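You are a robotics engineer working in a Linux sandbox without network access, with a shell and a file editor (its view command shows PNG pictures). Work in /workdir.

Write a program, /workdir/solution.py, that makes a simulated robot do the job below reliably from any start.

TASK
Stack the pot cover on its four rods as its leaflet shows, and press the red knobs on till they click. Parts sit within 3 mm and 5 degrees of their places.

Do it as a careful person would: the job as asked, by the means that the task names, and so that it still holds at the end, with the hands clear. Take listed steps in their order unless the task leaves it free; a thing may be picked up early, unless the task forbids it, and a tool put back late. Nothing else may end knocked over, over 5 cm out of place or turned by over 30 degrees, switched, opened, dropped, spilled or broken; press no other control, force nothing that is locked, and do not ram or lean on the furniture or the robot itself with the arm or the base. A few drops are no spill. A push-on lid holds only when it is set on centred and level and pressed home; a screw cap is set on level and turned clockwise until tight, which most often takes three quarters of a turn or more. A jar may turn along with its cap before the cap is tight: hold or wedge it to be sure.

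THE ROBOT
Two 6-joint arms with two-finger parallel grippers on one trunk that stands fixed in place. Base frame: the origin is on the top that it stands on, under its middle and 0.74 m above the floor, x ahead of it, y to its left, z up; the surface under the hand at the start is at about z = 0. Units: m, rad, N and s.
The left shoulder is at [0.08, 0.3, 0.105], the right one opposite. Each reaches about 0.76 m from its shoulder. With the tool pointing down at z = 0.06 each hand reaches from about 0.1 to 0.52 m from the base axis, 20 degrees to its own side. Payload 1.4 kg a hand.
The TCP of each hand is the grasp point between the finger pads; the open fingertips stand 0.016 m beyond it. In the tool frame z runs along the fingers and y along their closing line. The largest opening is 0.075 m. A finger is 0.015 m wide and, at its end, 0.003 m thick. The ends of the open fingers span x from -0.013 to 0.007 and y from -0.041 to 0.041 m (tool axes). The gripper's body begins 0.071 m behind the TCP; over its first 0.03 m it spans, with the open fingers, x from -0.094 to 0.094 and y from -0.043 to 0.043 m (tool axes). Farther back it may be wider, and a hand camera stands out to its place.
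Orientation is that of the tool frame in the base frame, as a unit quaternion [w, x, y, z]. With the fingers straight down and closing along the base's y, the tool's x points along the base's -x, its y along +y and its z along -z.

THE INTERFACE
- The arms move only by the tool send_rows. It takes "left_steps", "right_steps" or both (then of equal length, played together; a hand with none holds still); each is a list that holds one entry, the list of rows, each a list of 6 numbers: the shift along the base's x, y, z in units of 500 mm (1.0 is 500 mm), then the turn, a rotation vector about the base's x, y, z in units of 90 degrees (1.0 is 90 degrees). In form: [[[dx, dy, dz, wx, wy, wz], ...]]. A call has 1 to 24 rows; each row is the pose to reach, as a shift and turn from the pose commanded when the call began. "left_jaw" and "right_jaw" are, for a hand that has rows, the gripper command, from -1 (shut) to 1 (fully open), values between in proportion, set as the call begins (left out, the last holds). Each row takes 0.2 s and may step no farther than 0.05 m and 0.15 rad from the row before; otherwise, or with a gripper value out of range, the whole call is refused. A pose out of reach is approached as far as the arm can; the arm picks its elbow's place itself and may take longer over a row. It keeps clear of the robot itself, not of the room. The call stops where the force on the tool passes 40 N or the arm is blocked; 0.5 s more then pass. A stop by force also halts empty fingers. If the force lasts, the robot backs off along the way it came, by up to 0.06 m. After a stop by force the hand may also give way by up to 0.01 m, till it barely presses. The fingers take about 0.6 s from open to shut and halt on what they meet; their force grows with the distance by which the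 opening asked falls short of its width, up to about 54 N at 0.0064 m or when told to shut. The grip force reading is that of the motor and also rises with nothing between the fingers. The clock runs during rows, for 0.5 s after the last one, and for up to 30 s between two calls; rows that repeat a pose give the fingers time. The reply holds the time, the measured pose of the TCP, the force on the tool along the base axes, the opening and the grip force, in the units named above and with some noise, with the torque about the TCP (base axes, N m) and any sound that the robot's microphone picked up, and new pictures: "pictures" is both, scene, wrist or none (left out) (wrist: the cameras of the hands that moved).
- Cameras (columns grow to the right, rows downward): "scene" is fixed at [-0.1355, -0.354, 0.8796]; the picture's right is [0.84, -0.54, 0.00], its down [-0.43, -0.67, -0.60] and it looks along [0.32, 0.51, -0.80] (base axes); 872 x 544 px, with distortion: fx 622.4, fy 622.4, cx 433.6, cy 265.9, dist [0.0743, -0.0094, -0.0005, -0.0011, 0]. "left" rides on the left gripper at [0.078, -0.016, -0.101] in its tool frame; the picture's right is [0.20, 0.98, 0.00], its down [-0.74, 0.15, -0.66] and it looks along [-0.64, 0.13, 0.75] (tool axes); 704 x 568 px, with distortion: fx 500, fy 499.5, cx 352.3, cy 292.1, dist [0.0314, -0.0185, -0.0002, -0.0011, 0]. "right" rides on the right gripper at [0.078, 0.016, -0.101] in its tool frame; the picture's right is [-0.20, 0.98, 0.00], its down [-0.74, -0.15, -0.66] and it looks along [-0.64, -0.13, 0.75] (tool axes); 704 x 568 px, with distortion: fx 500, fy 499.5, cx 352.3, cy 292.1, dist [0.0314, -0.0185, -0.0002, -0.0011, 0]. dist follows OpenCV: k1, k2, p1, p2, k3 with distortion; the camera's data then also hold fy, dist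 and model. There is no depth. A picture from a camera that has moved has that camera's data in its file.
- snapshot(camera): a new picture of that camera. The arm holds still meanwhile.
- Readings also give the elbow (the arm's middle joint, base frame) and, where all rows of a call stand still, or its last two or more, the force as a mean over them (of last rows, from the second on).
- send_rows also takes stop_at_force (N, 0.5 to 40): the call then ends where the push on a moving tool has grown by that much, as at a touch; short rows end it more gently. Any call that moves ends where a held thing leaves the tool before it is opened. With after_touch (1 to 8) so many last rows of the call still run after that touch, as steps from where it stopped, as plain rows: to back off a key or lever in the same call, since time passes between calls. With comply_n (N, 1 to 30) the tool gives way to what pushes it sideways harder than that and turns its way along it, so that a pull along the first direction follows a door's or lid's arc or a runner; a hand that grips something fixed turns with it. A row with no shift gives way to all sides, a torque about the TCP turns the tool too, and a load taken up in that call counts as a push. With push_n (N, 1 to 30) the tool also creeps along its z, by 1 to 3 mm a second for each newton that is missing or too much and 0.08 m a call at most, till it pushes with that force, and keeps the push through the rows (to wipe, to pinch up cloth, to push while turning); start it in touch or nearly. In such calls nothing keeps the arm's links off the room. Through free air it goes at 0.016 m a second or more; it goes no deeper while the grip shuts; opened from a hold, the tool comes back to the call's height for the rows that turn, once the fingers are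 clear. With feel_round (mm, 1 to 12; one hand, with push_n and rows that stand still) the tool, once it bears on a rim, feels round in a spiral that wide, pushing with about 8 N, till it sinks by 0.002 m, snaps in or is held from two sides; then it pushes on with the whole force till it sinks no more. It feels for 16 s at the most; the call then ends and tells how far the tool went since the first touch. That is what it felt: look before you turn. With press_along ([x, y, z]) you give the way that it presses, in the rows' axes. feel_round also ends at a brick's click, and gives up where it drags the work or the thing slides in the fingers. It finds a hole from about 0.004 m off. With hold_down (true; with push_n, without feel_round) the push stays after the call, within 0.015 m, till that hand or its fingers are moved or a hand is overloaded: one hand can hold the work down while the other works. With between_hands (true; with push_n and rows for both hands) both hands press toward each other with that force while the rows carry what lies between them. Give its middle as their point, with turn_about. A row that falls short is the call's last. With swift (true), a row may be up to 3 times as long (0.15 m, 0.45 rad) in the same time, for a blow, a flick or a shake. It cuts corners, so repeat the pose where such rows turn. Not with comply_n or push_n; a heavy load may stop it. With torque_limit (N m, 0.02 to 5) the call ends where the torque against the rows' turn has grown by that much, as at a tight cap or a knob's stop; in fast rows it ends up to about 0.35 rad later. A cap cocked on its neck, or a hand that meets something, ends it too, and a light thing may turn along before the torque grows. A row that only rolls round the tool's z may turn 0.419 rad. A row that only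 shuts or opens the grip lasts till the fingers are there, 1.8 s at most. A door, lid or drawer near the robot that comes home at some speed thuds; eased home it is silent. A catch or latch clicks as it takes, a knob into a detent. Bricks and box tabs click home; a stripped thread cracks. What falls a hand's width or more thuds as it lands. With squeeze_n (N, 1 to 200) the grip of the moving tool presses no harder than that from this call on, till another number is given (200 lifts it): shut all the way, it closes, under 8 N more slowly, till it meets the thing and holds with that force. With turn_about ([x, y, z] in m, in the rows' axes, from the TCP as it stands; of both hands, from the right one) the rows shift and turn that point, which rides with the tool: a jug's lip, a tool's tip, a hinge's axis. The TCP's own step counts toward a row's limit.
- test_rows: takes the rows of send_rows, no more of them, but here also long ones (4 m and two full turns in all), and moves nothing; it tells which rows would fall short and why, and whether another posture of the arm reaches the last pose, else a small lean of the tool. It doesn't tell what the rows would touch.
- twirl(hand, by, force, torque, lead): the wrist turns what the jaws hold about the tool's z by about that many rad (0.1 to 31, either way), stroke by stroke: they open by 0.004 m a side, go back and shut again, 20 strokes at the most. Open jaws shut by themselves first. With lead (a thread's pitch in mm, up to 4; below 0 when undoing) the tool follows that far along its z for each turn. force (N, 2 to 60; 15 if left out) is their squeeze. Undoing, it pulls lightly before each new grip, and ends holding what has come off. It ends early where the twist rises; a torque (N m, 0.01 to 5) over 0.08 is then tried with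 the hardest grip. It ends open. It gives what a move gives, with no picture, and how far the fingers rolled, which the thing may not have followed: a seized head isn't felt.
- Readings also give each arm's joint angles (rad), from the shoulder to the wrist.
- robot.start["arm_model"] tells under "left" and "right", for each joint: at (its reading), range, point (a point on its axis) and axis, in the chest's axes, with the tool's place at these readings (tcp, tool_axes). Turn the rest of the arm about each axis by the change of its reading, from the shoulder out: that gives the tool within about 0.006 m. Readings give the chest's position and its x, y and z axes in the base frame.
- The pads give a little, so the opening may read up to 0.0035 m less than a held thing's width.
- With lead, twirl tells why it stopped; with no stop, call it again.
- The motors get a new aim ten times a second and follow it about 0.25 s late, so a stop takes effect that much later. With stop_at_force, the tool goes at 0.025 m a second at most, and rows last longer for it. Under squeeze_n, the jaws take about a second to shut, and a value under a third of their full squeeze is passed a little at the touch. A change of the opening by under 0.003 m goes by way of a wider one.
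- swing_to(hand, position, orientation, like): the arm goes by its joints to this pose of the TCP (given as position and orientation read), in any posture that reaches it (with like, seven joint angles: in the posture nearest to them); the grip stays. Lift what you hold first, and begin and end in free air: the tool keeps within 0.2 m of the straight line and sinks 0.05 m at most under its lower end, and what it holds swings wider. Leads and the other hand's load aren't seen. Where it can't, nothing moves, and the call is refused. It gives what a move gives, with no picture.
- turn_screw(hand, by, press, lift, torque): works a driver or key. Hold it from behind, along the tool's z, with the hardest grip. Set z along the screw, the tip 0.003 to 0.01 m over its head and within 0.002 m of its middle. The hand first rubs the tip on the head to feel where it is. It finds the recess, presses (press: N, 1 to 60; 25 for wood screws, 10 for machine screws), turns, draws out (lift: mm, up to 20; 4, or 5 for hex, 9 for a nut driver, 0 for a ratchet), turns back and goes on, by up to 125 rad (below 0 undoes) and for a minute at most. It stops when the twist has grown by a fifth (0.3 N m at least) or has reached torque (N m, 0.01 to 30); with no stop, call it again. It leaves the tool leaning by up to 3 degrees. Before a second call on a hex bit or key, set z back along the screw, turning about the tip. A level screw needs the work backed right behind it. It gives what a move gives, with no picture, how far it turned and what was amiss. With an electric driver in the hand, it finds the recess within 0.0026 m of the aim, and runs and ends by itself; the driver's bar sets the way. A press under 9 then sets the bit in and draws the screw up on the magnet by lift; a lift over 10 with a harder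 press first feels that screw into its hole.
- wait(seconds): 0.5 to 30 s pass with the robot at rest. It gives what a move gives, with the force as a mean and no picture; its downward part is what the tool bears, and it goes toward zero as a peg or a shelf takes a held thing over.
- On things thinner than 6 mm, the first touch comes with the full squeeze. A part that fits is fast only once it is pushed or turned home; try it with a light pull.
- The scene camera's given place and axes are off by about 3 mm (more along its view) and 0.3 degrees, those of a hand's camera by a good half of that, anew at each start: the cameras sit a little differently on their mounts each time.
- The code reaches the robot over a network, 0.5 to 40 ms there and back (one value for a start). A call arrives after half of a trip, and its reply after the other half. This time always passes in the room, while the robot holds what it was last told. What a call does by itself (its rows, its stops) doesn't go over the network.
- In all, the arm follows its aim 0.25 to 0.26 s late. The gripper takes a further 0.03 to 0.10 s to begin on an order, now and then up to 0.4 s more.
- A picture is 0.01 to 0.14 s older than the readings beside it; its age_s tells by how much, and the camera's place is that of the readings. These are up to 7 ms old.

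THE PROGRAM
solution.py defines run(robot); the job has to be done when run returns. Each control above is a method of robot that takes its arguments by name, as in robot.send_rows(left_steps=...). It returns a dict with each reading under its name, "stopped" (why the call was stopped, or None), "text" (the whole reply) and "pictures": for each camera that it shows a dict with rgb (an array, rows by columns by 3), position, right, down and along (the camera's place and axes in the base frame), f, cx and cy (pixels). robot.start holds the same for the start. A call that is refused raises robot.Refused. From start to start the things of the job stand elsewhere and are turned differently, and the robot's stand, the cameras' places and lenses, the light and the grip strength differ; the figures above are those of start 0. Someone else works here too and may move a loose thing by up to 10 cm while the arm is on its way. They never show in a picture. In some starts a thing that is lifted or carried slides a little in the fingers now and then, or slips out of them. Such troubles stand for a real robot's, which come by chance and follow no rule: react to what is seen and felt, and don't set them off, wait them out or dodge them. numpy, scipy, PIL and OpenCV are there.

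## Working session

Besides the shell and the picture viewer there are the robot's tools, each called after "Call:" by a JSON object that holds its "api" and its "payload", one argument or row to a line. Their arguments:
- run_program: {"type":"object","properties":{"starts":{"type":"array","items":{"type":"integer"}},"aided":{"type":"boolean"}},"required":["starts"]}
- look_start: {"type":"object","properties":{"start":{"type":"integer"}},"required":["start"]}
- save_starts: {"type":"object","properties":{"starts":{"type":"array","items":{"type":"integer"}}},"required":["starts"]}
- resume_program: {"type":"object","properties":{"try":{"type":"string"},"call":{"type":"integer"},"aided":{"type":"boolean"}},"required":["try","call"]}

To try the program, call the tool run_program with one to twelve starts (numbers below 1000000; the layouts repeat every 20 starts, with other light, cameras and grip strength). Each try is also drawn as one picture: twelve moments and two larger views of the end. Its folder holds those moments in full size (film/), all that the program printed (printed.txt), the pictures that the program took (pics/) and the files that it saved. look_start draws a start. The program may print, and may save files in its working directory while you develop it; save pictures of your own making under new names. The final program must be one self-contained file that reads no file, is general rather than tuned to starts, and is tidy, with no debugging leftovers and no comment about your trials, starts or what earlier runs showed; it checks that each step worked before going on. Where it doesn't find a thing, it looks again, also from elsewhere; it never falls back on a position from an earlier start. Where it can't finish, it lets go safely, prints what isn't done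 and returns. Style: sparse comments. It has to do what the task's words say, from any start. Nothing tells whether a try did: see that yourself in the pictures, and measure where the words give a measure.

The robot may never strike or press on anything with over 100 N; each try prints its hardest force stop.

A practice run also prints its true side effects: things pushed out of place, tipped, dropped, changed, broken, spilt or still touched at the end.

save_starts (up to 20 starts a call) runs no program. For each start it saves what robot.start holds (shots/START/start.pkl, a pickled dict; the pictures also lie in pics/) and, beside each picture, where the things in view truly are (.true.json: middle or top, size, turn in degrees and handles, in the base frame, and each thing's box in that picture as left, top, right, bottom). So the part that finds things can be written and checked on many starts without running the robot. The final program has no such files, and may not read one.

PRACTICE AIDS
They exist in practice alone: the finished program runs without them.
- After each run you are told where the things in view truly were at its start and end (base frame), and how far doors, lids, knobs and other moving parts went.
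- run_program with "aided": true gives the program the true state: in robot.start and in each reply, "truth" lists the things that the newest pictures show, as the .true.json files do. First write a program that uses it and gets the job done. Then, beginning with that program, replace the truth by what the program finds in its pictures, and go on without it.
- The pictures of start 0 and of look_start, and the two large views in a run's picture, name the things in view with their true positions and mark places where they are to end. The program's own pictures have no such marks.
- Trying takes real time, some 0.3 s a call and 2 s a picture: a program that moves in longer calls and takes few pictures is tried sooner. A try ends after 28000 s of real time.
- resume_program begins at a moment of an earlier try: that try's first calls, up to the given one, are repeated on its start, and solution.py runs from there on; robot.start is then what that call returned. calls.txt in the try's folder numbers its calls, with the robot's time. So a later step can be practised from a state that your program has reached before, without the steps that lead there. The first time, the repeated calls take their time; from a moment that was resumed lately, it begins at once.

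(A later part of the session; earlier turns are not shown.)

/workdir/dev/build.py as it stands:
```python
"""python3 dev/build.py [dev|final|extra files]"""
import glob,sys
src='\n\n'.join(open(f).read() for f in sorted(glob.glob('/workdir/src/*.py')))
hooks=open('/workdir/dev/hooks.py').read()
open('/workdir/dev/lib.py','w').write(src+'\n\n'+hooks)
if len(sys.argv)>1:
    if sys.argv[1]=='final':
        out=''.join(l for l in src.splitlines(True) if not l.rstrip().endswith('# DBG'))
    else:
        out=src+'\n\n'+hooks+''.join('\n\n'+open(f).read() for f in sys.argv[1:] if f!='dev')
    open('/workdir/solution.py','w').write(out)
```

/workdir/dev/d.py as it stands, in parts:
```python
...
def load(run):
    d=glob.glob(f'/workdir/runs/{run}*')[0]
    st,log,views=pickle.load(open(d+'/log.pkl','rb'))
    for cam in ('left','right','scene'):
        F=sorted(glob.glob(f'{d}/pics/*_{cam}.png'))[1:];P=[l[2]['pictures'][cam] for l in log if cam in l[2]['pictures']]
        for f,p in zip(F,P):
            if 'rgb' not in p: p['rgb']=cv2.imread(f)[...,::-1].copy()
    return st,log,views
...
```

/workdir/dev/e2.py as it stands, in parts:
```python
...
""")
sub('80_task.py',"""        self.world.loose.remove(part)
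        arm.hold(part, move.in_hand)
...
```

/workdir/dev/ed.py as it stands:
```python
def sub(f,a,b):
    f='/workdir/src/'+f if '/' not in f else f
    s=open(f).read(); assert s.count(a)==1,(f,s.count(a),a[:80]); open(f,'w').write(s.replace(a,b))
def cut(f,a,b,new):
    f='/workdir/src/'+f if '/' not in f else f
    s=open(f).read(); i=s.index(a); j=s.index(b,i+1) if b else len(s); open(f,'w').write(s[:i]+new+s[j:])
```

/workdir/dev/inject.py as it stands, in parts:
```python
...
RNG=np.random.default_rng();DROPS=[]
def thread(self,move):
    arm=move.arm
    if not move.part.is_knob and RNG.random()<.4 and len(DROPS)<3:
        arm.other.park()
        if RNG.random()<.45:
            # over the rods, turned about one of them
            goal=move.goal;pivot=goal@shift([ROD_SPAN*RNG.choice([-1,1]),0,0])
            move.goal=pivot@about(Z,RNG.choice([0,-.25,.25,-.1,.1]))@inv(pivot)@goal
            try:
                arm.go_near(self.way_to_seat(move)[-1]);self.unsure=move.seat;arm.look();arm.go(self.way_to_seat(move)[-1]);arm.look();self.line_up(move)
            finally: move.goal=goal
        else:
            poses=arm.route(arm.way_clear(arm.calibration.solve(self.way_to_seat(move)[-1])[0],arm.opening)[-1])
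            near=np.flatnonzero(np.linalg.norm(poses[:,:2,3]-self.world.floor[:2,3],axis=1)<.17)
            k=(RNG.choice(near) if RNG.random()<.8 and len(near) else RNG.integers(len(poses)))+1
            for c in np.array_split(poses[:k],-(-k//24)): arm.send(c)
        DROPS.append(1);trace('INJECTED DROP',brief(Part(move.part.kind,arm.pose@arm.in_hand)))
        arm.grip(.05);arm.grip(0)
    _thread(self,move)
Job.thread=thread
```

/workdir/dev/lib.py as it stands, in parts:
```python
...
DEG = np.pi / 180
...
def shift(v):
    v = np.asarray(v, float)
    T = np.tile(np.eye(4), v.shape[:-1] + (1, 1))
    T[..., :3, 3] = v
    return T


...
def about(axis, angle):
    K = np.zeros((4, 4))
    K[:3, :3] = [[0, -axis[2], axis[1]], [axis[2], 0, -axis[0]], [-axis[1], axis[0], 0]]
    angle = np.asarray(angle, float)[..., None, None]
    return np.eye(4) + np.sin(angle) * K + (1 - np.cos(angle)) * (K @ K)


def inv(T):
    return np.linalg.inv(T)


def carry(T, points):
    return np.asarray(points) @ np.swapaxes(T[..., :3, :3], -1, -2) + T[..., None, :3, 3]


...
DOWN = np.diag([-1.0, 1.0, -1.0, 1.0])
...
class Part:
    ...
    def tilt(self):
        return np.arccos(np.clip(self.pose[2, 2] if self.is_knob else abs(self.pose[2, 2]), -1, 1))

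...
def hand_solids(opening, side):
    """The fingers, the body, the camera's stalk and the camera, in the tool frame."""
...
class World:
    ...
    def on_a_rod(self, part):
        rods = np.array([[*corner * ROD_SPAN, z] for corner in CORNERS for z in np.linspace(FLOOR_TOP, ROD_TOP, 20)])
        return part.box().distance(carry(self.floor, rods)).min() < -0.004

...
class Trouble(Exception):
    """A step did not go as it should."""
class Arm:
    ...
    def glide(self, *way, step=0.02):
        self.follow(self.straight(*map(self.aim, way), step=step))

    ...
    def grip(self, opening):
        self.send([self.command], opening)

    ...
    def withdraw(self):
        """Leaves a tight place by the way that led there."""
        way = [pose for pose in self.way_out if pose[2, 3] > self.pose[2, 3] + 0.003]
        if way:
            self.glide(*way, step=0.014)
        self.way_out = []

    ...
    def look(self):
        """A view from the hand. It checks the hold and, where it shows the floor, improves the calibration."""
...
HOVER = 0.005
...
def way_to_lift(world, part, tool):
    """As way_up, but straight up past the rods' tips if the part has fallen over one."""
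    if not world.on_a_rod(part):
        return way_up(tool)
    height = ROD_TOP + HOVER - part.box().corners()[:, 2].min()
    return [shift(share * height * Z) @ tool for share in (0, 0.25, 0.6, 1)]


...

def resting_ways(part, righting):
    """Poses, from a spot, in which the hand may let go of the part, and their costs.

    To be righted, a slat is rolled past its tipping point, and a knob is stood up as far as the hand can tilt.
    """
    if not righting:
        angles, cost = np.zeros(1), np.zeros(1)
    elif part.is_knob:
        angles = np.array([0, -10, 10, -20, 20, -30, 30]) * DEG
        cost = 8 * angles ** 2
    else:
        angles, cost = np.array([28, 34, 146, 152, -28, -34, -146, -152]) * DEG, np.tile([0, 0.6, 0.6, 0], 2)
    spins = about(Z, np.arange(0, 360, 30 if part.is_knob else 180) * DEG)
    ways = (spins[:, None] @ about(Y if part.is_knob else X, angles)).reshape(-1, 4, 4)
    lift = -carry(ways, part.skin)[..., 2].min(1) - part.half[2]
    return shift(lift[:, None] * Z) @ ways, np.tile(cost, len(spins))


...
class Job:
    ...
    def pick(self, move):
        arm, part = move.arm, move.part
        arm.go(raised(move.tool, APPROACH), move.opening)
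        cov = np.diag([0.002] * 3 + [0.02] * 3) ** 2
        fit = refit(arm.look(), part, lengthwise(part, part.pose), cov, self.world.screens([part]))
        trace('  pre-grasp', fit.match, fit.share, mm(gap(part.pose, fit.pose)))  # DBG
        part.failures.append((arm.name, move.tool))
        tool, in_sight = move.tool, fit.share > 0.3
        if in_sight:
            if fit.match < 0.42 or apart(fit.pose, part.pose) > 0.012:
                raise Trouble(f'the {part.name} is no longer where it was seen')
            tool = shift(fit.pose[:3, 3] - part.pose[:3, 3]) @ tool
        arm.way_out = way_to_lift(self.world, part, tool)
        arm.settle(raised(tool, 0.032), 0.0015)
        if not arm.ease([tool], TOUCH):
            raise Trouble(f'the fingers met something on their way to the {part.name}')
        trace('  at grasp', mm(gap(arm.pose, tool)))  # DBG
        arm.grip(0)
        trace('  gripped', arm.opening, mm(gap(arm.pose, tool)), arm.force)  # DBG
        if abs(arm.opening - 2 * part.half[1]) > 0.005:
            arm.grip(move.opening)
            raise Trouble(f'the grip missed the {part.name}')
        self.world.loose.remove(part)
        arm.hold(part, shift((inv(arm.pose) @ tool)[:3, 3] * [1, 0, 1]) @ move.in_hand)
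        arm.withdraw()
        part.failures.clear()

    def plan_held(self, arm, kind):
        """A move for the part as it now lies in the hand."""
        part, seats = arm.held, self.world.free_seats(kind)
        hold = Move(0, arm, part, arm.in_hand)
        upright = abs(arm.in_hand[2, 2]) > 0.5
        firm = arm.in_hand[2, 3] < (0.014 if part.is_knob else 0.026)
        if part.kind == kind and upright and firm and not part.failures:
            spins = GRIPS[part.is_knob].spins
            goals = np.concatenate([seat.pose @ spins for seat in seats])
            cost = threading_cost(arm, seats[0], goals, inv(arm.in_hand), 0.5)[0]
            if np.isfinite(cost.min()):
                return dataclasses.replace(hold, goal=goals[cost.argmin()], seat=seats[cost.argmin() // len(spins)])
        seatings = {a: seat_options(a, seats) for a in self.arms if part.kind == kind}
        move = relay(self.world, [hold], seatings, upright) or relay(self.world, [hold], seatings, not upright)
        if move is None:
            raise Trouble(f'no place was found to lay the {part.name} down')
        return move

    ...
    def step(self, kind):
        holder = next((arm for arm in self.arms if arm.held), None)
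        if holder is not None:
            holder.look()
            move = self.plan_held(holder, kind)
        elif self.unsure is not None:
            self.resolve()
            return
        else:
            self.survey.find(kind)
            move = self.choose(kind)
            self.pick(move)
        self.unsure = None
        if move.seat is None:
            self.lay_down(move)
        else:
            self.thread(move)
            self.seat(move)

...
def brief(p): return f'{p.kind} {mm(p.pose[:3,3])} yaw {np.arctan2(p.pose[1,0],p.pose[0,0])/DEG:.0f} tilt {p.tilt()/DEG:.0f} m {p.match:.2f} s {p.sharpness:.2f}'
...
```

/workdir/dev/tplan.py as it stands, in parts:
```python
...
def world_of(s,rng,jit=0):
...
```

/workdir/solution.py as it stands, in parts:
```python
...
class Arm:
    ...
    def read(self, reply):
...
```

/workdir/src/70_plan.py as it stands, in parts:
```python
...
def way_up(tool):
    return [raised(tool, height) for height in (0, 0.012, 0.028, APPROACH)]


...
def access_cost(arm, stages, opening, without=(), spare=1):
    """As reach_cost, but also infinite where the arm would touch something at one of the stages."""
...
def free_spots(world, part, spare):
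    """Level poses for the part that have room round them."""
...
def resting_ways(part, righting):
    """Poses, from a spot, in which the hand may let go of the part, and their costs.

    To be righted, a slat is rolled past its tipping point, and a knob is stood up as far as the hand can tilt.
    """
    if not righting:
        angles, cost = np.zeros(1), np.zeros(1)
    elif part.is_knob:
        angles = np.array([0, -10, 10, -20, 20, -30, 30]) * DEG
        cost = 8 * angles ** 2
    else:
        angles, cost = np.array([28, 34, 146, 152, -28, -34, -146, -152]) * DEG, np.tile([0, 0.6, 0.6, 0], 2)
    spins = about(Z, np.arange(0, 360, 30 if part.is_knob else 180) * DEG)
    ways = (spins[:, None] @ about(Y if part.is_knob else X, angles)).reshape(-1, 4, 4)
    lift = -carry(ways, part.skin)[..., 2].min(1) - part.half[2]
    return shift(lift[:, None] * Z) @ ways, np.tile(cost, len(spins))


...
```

View /workdir/runs/019_start78/film.png

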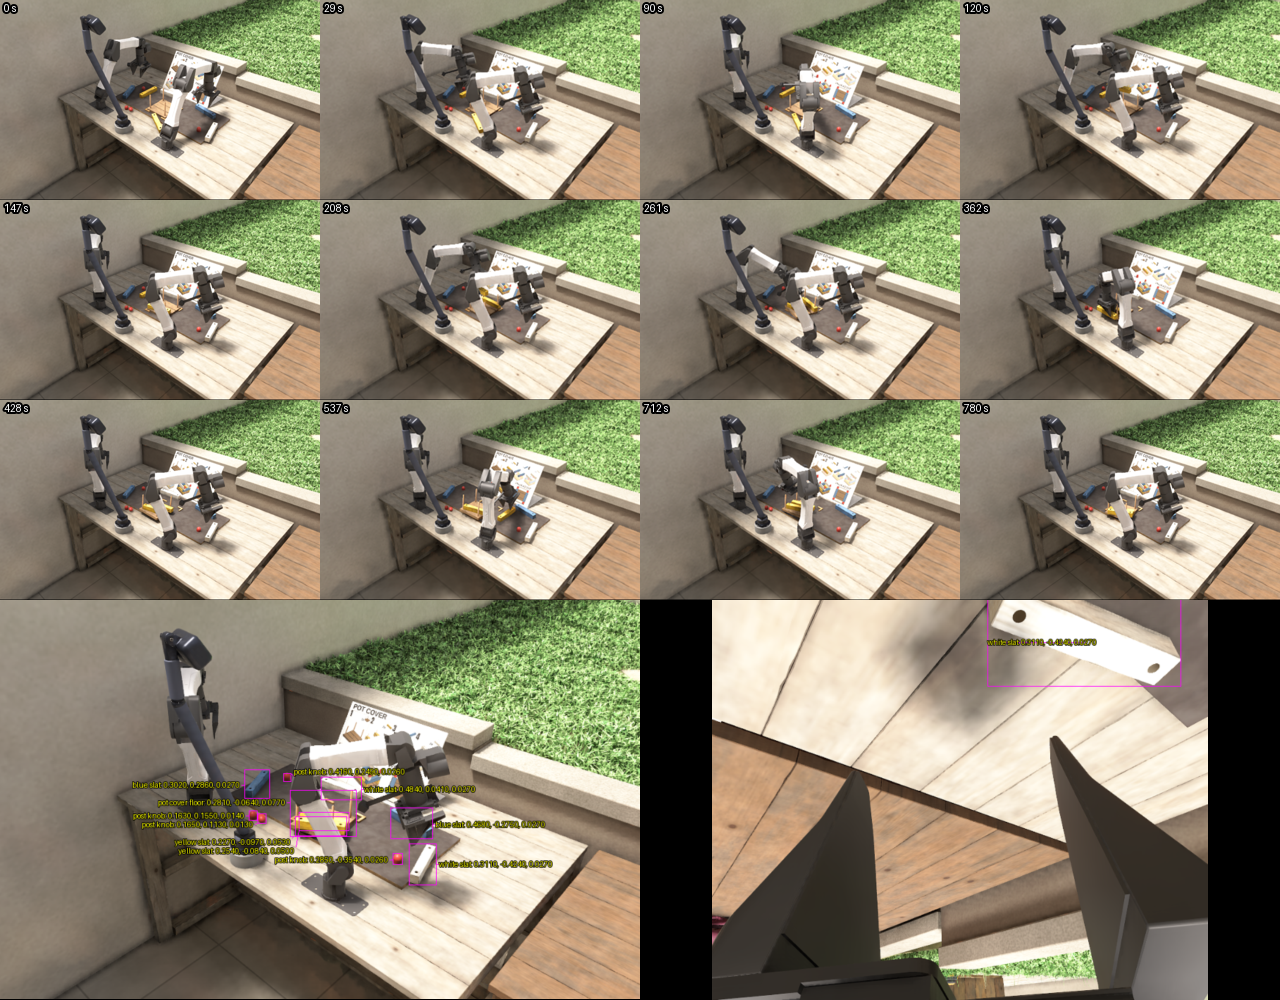

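```bash
cd /workdir; grep -v "    found\|settle\|at grasp\|gripped\|stopped" runs/019_start75/trace.txt | cut -c1-140 | sed -n '/^\[107/,/^\[120/p'; cd dev; python3 - <<'EOF'
from d import *
st,log,views=pickle.load(open('/workdir/runs/019_start75/log.pkl','rb'))
for i in (21,27,29,30,35): 
    H=views[i]['held'][1];print(i,H[:3,3],np.degrees(np.arctan2(H[2,0],-H[0,0])))
print([(k,p[:3,3].round(3)) for k,p in views[35]['loose']])
EOF
python3 d.py 019_start75 "[13,26,28,29,30,35]" 3 .6; cd ..;  grep -v "    found\|settle\|at grasp\|gripped\|stopped" runs/019_start71/trace.txt | cut -c1-120 | grep -B3 -A3 "INJ\|TROUB"
```

```text
[107 t=259]   in hand 0.36 0.6954 [ 2.4 -1.7 -7.1 -3.8 10.6  1.9]
[107 t=259]   look 28 left False nan [0. 0. 0. 0. 0. 0.]
[108 t=267]   short [ -8.7  10.9 -17.2 -50.2  74.1   8.2]
[110 t=268]   in hand 0.5585 0.9113 [ -0.2  -1.   -5.5  -7.9 353.2   1.8]
[110 t=268]   look 29 left False nan [0. 0. 0. 0. 0. 0.]
[110 t=268] TROUBLE the place for the yellow slat does not suit any more
[112 t=279]   in hand 0.6102 0.9113 [-0.1  0.3 -0.1 -3.7 -1.6 -0.9]
[112 t=279]   look 30 left False nan [0. 0. 0. 0. 0. 0.]
[112 t=279] TROUBLE no place was found to lay the yellow slat down
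[114 t=285]   in hand 0.6351 0.9113 [-0.2  0.4 -0.2 -4.6 -3.5 -1.2]
[114 t=285]   look 31 left False nan [0. 0. 0. 0. 0. 0.]
[114 t=285] TROUBLE no place was found to lay the yellow slat down
[116 t=292]   in hand 0.6415 0.9113 [-0.1  0.3 -0.1 -3.  -2.  -1.2]
[116 t=292]   look 32 left False nan [0. 0. 0. 0. 0. 0.]
[116 t=292] TROUBLE no place was found to lay the yellow slat down
[118 t=298]   in hand 0.6383 0.9113 [-0.1  0.2 -0.1 -2.1 -1.2 -1.5]
[118 t=298]   look 33 left False nan [0. 0. 0. 0. 0. 0.]
[118 t=298] TROUBLE no place was found to lay the yellow slat down
[120 t=304]   in hand 0.6595 0.9113 [ 0.   0.1  0.  -1.1  0.4 -0.8]
21 [ 0.0003 -0.0002  0.0131] 23.860899879586665
27 [ 0.0016 -0.0004  0.0116] 35.66006586336551
29 [ 0.0013 -0.0014  0.0061] 55.89707178820381
30 [ 0.0012 -0.0011  0.006 ] 55.8064114058782
35 [ 0.0009 -0.      0.0057] 55.53980672932389
[('red', array([ 0.158, -0.089,  0.013])), ('red', array([0.413, 0.311, 0.025])), ('red', array([0.333, 0.322, 0.025])), ('white', array([ 0.434, -0.108,  0.03 ])), ('white', array([ 0.334, -0.015,  0.027])), ('red', array([0.446, 0.037, 0.025])), ('blue', array([ 0.274, -0.174,  0.027])), ('yellow', array([0.172, 0.457, 0.022])), ('blue', array([0.354, 0.494, 0.027]))]
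[63 t=170]   look 18 left True 0.82 [-0.1 -0.3 -0.2  1.2  1.8 -0.5]
[65 t=172]   in hand 0.7197 0.515 [ 0.1  0.  -0.  -0.6  0.3 -0.1]
[65 t=172]   look 19 left True 0.82 [-0.  -0.   0.1  0.4  0.9 -0.3]
[67 t=174] INJECTED DROP yellow [382.8  49.  151. ] yaw -84 tilt 0 m 0.00 s 0.00
[71 t=178]   in hand 0.5744 0.3293 [ 14.1  -2.2   6.1  -1.2 -84.6  -0.8]
[71 t=178]   look 20 left True 0.72 [ 0.5 -0.  -0.2 -0.1  0.8 -0.7]
[73 t=183]   in hand 0.5456 0.3234 [  2.8  -0.1  -1.5   0.5 -13.1   1.3]
--
[114 t=259]   in hand 0.6309 0.3133 [-0.3  0.   0.2 -0.3 -3.4  0.4]
[114 t=259]   look 33 left True 0.82 [ 0.2  0.3  0.1  0.  -0.1  0.4]
[119 t=267]   ease [  1.6  -0.6 -25.    2.9  53.8   0.1] [-2.6  1.5 -0.8]
[120 t=267] TROUBLE the yellow slat does not go over the rod tips
[122 t=269]   in hand 0.6231 0.3133 [ 0.5  0.1 -0.1  0.5  3.3 -0.7]
[122 t=269]   look 34 left True 0.81 [ 0.   0.3  0.   0.3  0.3 -0.2]
[124 t=277]   in hand 0.6772 0.3133 [-0.5  0.   0.3 -0.7  1.5 -0.6]
```

View /tmp/m.png

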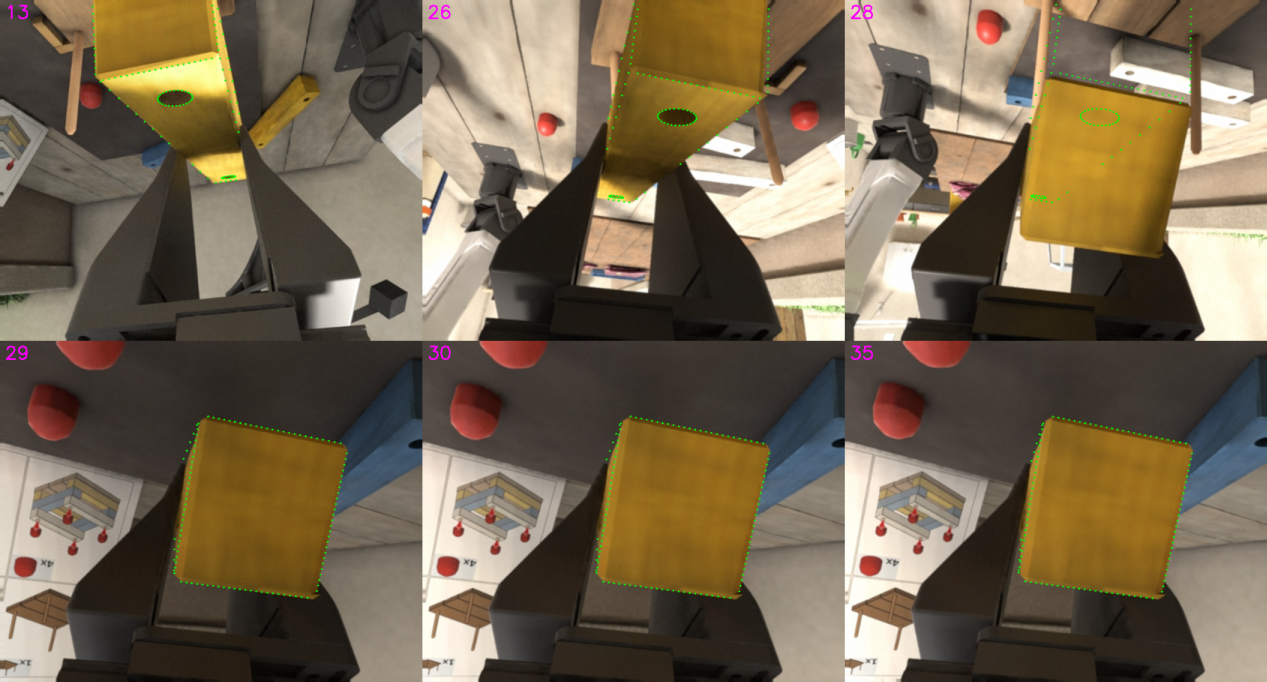

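```bash
cd /workdir/dev; python3 - <<'EOF'
from ed import *
sub('70_plan.py','''def resting_ways(part, righting):
    """Poses, from a spot, in which the hand may let go of the part, and their costs.

    To be righted, a slat is rolled past its tipping point, and a knob is stood up as far as the hand can tilt.
    """''','''def resting_ways(part, righting, held):
    """Poses, from a spot, in which the hand may let go of the part, and their costs.

    To be righted, a slat is rolled past its tipping point, and a knob is stood up as far as the hand can tilt.
    As a last resort, a slat that is already held may be set down on one end first.
    """''')
sub('70_plan.py','''    ways = (spins[:, None] @ about(Y if part.is_knob else X, angles)).reshape(-1, 4, 4)
    lift = -carry(ways, part.skin)[..., 2].min(1) - part.half[2]
    return shift(lift[:, None] * Z) @ ways, np.tile(cost, len(spins))
''','''    pitches = np.array([0, -0.2, 0.2, -0.5, 0.5] if held and not part.is_knob else [0])
    ways = about(Y, pitches)[:, None, None] @ spins[:, None] @ about(Y if part.is_knob else X, angles)
    ways = ways.reshape(-1, 4, 4)
    lift = -carry(ways, part.skin)[..., 2].min(1) - part.half[2]
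    return shift(lift[:, None] * Z) @ ways, np.add.outer(100 * np.abs(pitches), np.tile(cost, len(spins))).ravel()
''')
sub('70_plan.py','resting_ways(part, righting)\n','resting_ways(part, righting, part is holds[0].arm.held)\n')
sub('80_task.py','''    def plan_held(self, arm, kind):''','''    def check_load(self, arm):
        """Looks at the held part and lifts it off if it has slid so far that a rod would catch it."""
        arm.look()
        part = Part(arm.held.kind, shift(-HOVER * Z) @ arm.pose @ arm.in_hand)
        if self.world.on_a_rod(part):
            arm.glide(*way_to_lift(self.world, part, arm.pose)[1:], step=0.01)

    def plan_held(self, arm, kind):''')
sub('80_task.py','''            arm.withdraw()
        move.part.failures.append''','''            arm.withdraw()
            self.check_load(arm)
        move.part.failures.append''')
sub('80_task.py','''            holder.look()
''','''            self.check_load(holder)
''')
sub('/workdir/dev/inject.py','''arm.grip(.05);arm.grip(0)
''','''arm.grip(.05)
        if RNG.random()<.5: arm.grip(.05)
        arm.grip(0);raise Trouble('injected slide')
''')
EOF
cd /workdir; python3 dev/build.py; cd dev; python3 - <<'EOF'
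from tplan import *
import lib
rng=np.random.default_rng(0)
W,A=world_of(15,rng)
class J(Job):
    def __init__(s): s.world=W;s.arms=A
j=J()
for roll in (0,np.pi/2):
  for lean in (24,40,48,56,70,85,-40,-70):
    a=A[0];p=next(p for p in W.loose if p.kind=='yellow');p.failures=[('left',a.pose)]
    a.held=p;a.in_hand=inv(about(Y,-lean*DEG)@DOWN@shift([.004,0,-.005]))@about(X,roll);t0=time.time()
    try:
        m=j.plan_held(a,'yellow');print(roll,lean,round(float(m.cost),1),brief(Part('yellow',m.goal)),round(time.time()-t0,1))
    except Trouble as e: print(roll,lean,e,round(time.time()-t0,1))
EOF
```

```text
Traceback (most recent call last):
  File "<stdin>", line 4, in <module>
  File "/workdir/dev/tplan.py", line 6, in world_of
    r=R();r.start=pickle.load(open(f'shots/{s}/start.pkl','rb'));seen={}
                              ~~~~^^^^^^^^^^^^^^^^^^^^^^^^^^^^^
FileNotFoundError: [Errno 2] No such file or directory: 'shots/15/start.pkl'
```

```bash
cd /workdir; cat > dev/tlay.py <<'EOF'
from tplan import *
import lib
rng=np.random.default_rng(0)
W,A=world_of(15,rng)
class J(Job):
    def __init__(s): s.world=W;s.arms=A
j=J()
for roll in (0,np.pi/2):
  for lean in (24,40,48,56,70,85,-40,-70):
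    a=A[0];p=next(p for p in W.loose if p.kind=='yellow');p.failures=[('left',a.pose)]
    a.held=p;a.in_hand=inv(about(Y,-lean*DEG)@DOWN@shift([.004,0,-.005]))@about(X,roll);t0=time.time()
    try:
        m=j.plan_held(a,'yellow');print(roll,lean,round(float(m.cost),1),brief(Part('yellow',m.goal)),round(time.time()-t0,1))
    except Trouble as e: print(roll,lean,e,round(time.time()-t0,1))
EOF
python3 dev/tlay.py
```

```text
0 24 1.2 yellow [220. 510.  27.] yaw 45 tilt 0 m 0.00 s 0.00 0.4
0 40 1.3 yellow [370. 420.  27.] yaw 15 tilt 0 m 0.00 s 0.00 0.3
0 48 1.7 yellow [250. 420.  27.] yaw -30 tilt 0 m 0.00 s 0.00 0.3
0 56 21.0 yellow [370.  420.   42.6] yaw 30 tilt 11 m 0.00 s 0.00 0.3
0 70 22.6 yellow [400.  390.   47.8] yaw -15 tilt 36 m 0.00 s 0.00 0.3
0 85 51.1 yellow [430.  450.   67.7] yaw 30 tilt 39 m 0.00 s 0.00 0.3
0 -40 1.3 yellow [250. 420.  27.] yaw 150 tilt 0 m 0.00 s 0.00 0.3
0 -70 51.2 yellow [130.  510.   55.7] yaw -165 tilt 39 m 0.00 s 0.00 0.3
1.5707963267948966 24 21.5 yellow [130.  540.   35.3] yaw 75 tilt 30 m 0.00 s 0.00 0.3
1.5707963267948966 40 21.5 yellow [130.  540.   35.3] yaw 60 tilt 30 m 0.00 s 0.00 0.3
1.5707963267948966 48 21.5 yellow [130.  510.   35.3] yaw 90 tilt 30 m 0.00 s 0.00 0.4
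1.5707963267948966 56 21.6 yellow [130.  510.   35.3] yaw 45 tilt 30 m 0.00 s 0.00 0.3
1.5707963267948966 70 22.3 yellow [130.  510.   35.8] yaw 30 tilt 36 m 0.00 s 0.00 0.3
1.5707963267948966 85 51.1 yellow [430.  450.   67.7] yaw 30 tilt 39 m 0.00 s 0.00 0.3
1.5707963267948966 -40 21.6 yellow [130.  540.   35.3] yaw 135 tilt 30 m 0.00 s 0.00 0.3
1.5707963267948966 -70 51.2 yellow [460.  450.   67.7] yaw -135 tilt 39 m 0.00 s 0.00 0.3
```

```bash
cd /workdir/dev; python3 - <<'EOF'
from ed import *
sub('70_plan.py','''        angles, cost = np.array([28, 34, 146, 152, -28, -34, -146, -152]) * DEG, np.tile([0, 0.6, 0.6, 0], 2)''','''        angles, cost = np.outer([1, -1], [28, 34, 90, 146, 152]).ravel() * DEG, np.tile([0, 0.6, 12, 0.6, 0], 2)''')
EOF
cd /workdir; python3 dev/build.py; python3 dev/tlay.py | tail -8; bash dev/par.sh dev/mock.py "[41,10,157]" "[203,146,4]"; python3 dev/build.py dev dev/inject.py
```

```text
1.5707963267948966 24 21.5 yellow [130.  540.   35.3] yaw 75 tilt 30 m 0.00 s 0.00 0.4
1.5707963267948966 40 21.5 yellow [130.  540.   35.3] yaw 60 tilt 30 m 0.00 s 0.00 0.3
1.5707963267948966 48 21.5 yellow [130.  510.   35.3] yaw 90 tilt 30 m 0.00 s 0.00 0.3
1.5707963267948966 56 21.6 yellow [130.  510.   35.3] yaw 45 tilt 30 m 0.00 s 0.00 0.3
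1.5707963267948966 70 22.3 yellow [130.  510.   35.8] yaw 30 tilt 36 m 0.00 s 0.00 0.3
1.5707963267948966 85 51.1 yellow [430.  450.   67.7] yaw 30 tilt 39 m 0.00 s 0.00 0.3
1.5707963267948966 -40 21.6 yellow [130.  540.   35.3] yaw 135 tilt 30 m 0.00 s 0.00 0.3
1.5707963267948966 -70 51.2 yellow [460.  450.   67.7] yaw -135 tilt 39 m 0.00 s 0.00 0.3
41 10 sim 321 cpu 31 pics 71 [] ['the knob has left the fingers.']
10 10 sim 389 cpu 39 pics 77 [] []
157 10 sim 338 cpu 25 pics 74 ['touch -5'] []
203 10 sim 363 cpu 27 pics 74 [] []
146 10 sim 337 cpu 29 pics 75 ['touch -5', 'touch -4'] []
4 10 sim 308 cpu 23 pics 68 [] []
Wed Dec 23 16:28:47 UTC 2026
```

```bash
cd /workdir; sed -n '/^def resting_ways/,/^def best_relay/p' src/70_plan.py; cat > /tmp/t.py <<'EOF'
import sys;sys.path.insert(0,'/workdir/dev')
from tplan import *
rng=np.random.default_rng(0)
W,A=world_of(15,rng);a=A[0];p=next(p for p in W.loose if p.kind=='yellow')
H=inv(about(Y,-24*DEG)@DOWN@shift([.004,0,-.005]))@about(X,np.pi/2)
ways,c=resting_ways(p,True,False);spots=free_spots(W,p,.015)
hand=carry(spots[0]@ways@inv(H),hand_solids(.03,1).reshape(-1,3))
print(np.c_[c,hand[...,2].min(1)-(spots[0,2,3]-.015)][:10].round(4),len(spots))
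print(access_cost(a,way_up(spots@ways[2]@inv(H)),.033,[p]).min(),H[2,2])
EOF
python3 /tmp/t.py
```

```text
def resting_ways(part, righting, held):
    """Poses, from a spot, in which the hand may let go of the part, and their costs.

    To be righted, a slat is rolled past its tipping point, and a knob is stood up as far as the hand can tilt.
    As a last resort, a slat that is already held may be set down on one end first.
    """
    if not righting:
        angles, cost = np.zeros(1), np.zeros(1)
    elif part.is_knob:
        angles = np.array([0, -10, 10, -20, 20, -30, 30]) * DEG
        cost = 8 * angles ** 2
    else:
        angles, cost = np.outer([1, -1], [28, 34, 90, 146, 152]).ravel() * DEG, np.tile([0, 0.6, 12, 0.6, 0], 2)
    spins = about(Z, np.arange(0, 360, 30 if part.is_knob else 180) * DEG)
    pitches = np.array([0, -0.2, 0.2, -0.5, 0.5] if held and not part.is_knob else [0])
    ways = about(Y, pitches)[:, None, None] @ spins[:, None] @ about(Y if part.is_knob else X, angles)
    ways = ways.reshape(-1, 4, 4)
    lift = -carry(ways, part.skin)[..., 2].min(1) - part.half[2]
    return shift(lift[:, None] * Z) @ ways, np.add.outer(100 * np.abs(pitches), np.tile(cost, len(spins))).ravel()


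def best_relay(world, holds, spots, righting, next_grips):
[[ 0.     -0.0023]
 [ 0.6    -0.0021]
 [12.      0.0007]
 [ 0.6    -0.0021]
 [ 0.     -0.0023]
 [ 0.     -0.078 ]
 [ 0.6    -0.0864]
 [12.     -0.1115]
 [ 0.6    -0.0864]
 [ 0.     -0.078 ]] 345
inf -1.0142392011165413e-16
```

```bash
cd /workdir/dev; python3 - <<'EOF'
from ed import *
sub('70_plan.py','''    As a last resort, a slat that is already held may be set down on one end first.''','''    As a last resort, a part that is already held may be let go just over the table, or aslant.''')
cut('70_plan.py','''    pitches = np.array([0, -0.2''','''def best_relay''','''    resorts = [(0, 0.004), (0, 0.012), (-0.3, 0.004), (0.3, 0.004), (-0.6, 0.004), (0.6, 0.004)] if held else []
    pitch, drop = np.array([(0, 0)] + resorts).T[..., None]
    ways = about(Y, pitch) @ (spins[:, None] @ about(Y if part.is_knob else X, angles)).reshape(-1, 4, 4)
    lift = drop - carry(ways, part.skin)[..., 2].min(-1) - part.half[2]
    cost = np.tile(cost, len(spins)) + 15 * (drop > 0) + 500 * drop + 50 * np.abs(pitch)
    return (shift(lift[..., None] * Z) @ ways).reshape(-1, 4, 4), cost.ravel()


''')
EOF
cd /workdir; python3 dev/build.py; cat >> dev/tlay.py <<'EOF'
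for lean in (0,30,60,90,-60,150,180):
  for z in (-.008,0,.005):
    a=A[0];p=next(p for p in W.loose if p.kind=='red');p.failures=[('left',a.pose)]
    a.held=p;a.in_hand=inv(about(Y,-lean*DEG)@DOWN@shift([.002,0,-z]));t0=time.time()
    try:
        m=j.plan_held(a,'red');print('knob',lean,z,round(float(m.cost),1),brief(Part('red',m.goal)),round(time.time()-t0,1))
    except Trouble as e: print('knob',lean,z,e,round(time.time()-t0,1))
EOF
python3 dev/tlay.py | cut -c1-100
```

```text
0 24 1.2 yellow [220. 510.  27.] yaw 45 tilt 0 m 0.00 s 0.00 0.4
0 40 1.3 yellow [370. 420.  27.] yaw 15 tilt 0 m 0.00 s 0.00 0.3
0 48 1.7 yellow [250. 420.  27.] yaw -30 tilt 0 m 0.00 s 0.00 0.3
0 56 32.9 yellow [340. 420.  54.] yaw 30 tilt 17 m 0.00 s 0.00 0.3
0 70 33.1 yellow [460.  450.   58.6] yaw 45 tilt 32 m 0.00 s 0.00 0.3
0 85 48.0 yellow [400.  420.   77.5] yaw 15 tilt 43 m 0.00 s 0.00 0.4
0 -40 1.3 yellow [250. 420.  27.] yaw 150 tilt 0 m 0.00 s 0.00 0.3
0 -70 48.2 yellow [130.  510.   65.5] yaw -45 tilt 43 m 0.00 s 0.00 0.4
1.5707963267948966 24 22.6 yellow [130.  540.   31.8] yaw 75 tilt 28 m 0.00 s 0.00 0.4
1.5707963267948966 40 22.7 yellow [130.  510.   31.8] yaw 60 tilt 28 m 0.00 s 0.00 0.4
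1.5707963267948966 48 23.2 yellow [130.  510.   32.3] yaw 45 tilt 34 m 0.00 s 0.00 0.3
1.5707963267948966 56 33.2 yellow [460.  450.   58.6] yaw 45 tilt 32 m 0.00 s 0.00 0.3
1.5707963267948966 70 33.4 yellow [430.  450.   58.6] yaw 30 tilt 32 m 0.00 s 0.00 0.3
1.5707963267948966 85 48.0 yellow [430.  450.   77.5] yaw 30 tilt 43 m 0.00 s 0.00 0.3
1.5707963267948966 -40 30.4 yellow [130. 540.  18.] yaw 180 tilt 90 m 0.00 s 0.00 0.3
1.5707963267948966 -70 33.9 yellow [130.  510.   46.6] yaw -165 tilt 32 m 0.00 s 0.00 0.3
knob 0 -0.008 21.5 red [400.  360.   37.5] yaw 120 tilt 0 m 0.00 s 0.00 0.5
knob 0 0 17.5 red [400.  360.   29.5] yaw 120 tilt 0 m 0.00 s 0.00 0.5
knob 0 0.005 0.4 red [400.  360.   25.5] yaw 120 tilt 0 m 0.00 s 0.00 0.5
knob 30 -0.008 21.5 red [430.  360.   37.5] yaw 0 tilt 0 m 0.00 s 0.00 0.4
knob 30 0 21.1 red [430.  360.   37.5] yaw 0 tilt 0 m 0.00 s 0.00 0.5
knob 30 0.005 17.1 red [430.  360.   29.5] yaw 0 tilt 0 m 0.00 s 0.00 0.6
knob 60 -0.008 21.9 red [250.  -90.   39.6] yaw -60 tilt 10 m 0.00 s 0.00 0.5
knob 60 0 32.2 red [400.  360.   32.7] yaw 0 tilt 17 m 0.00 s 0.00 0.4
knob 60 0.005 32.1 red [430.  360.   32.7] yaw 0 tilt 17 m 0.00 s 0.00 0.4
knob 90 -0.008 34.8 red [400.  360.   34.7] yaw 0 tilt 47 m 0.00 s 0.00 0.4
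knob 90 0 34.3 red [430.  330.   34.7] yaw 0 tilt 47 m 0.00 s 0.00 0.4
knob 90 0.005 34.3 red [430.  330.   34.7] yaw 0 tilt 47 m 0.00 s 0.00 0.4
knob -60 -0.008 22.7 red [430.  330.   41.1] yaw 120 tilt 20 m 0.00 s 0.00 0.5
knob -60 0 47.5 red [160.  540.   22.5] yaw 180 tilt 34 m 0.00 s 0.00 0.4
knob -60 0.005 47.5 red [160.  540.   22.5] yaw 180 tilt 34 m 0.00 s 0.00 0.4
knob 150 -0.008 no place was found to lay the knob down 0.5
knob 150 0 no place was found to lay the knob down 0.5
knob 150 0.005 34.6 red [253.6 -96.3  25.5] yaw 120 tilt 107 m 0.00 s 0.00 0.5
knob 180 -0.008 no place was found to lay the knob down 0.5
knob 180 0 no place was found to lay the knob down 0.5
knob 180 0.005 no place was found to lay the knob down 0.5
```

```bash
cd /workdir; python3 dev/build.py dev dev/inject.py; python3 -c "import ast;ast.parse(open('solution.py').read())"; tail -32 solution.py
```

```text
    _run=run
    def run(robot):
        robot=Rec(robot)
        try: _run(robot)
        except Exception: print(traceback.format_exc()[-1500:])
        finally: robot.save()


_thread=Job.thread
RNG=np.random.default_rng();DROPS=[]
def thread(self,move):
    arm=move.arm
    if not move.part.is_knob and RNG.random()<.4 and len(DROPS)<3:
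        arm.other.park()
        if RNG.random()<.45:
            # over the rods, turned about one of them
            goal=move.goal;pivot=goal@shift([ROD_SPAN*RNG.choice([-1,1]),0,0])
            move.goal=pivot@about(Z,RNG.choice([0,-.25,.25,-.1,.1]))@inv(pivot)@goal
            try:
                arm.go_near(self.way_to_seat(move)[-1]);self.unsure=move.seat;arm.look();arm.go(self.way_to_seat(move)[-1]);arm.look();self.line_up(move)
            finally: move.goal=goal
        else:
            poses=arm.route(arm.way_clear(arm.calibration.solve(self.way_to_seat(move)[-1])[0],arm.opening)[-1])
            near=np.flatnonzero(np.linalg.norm(poses[:,:2,3]-self.world.floor[:2,3],axis=1)<.17)
            k=(RNG.choice(near) if RNG.random()<.8 and len(near) else RNG.integers(len(poses)))+1
            for c in np.array_split(poses[:k],-(-k//24)): arm.send(c)
        DROPS.append(1);trace('INJECTED DROP',brief(Part(move.part.kind,arm.pose@arm.in_hand)))
        arm.grip(.05)
        if RNG.random()<.5: arm.grip(.05)
        arm.grip(0);raise Trouble('injected slide')
    _thread(self,move)
Job.thread=thread
```

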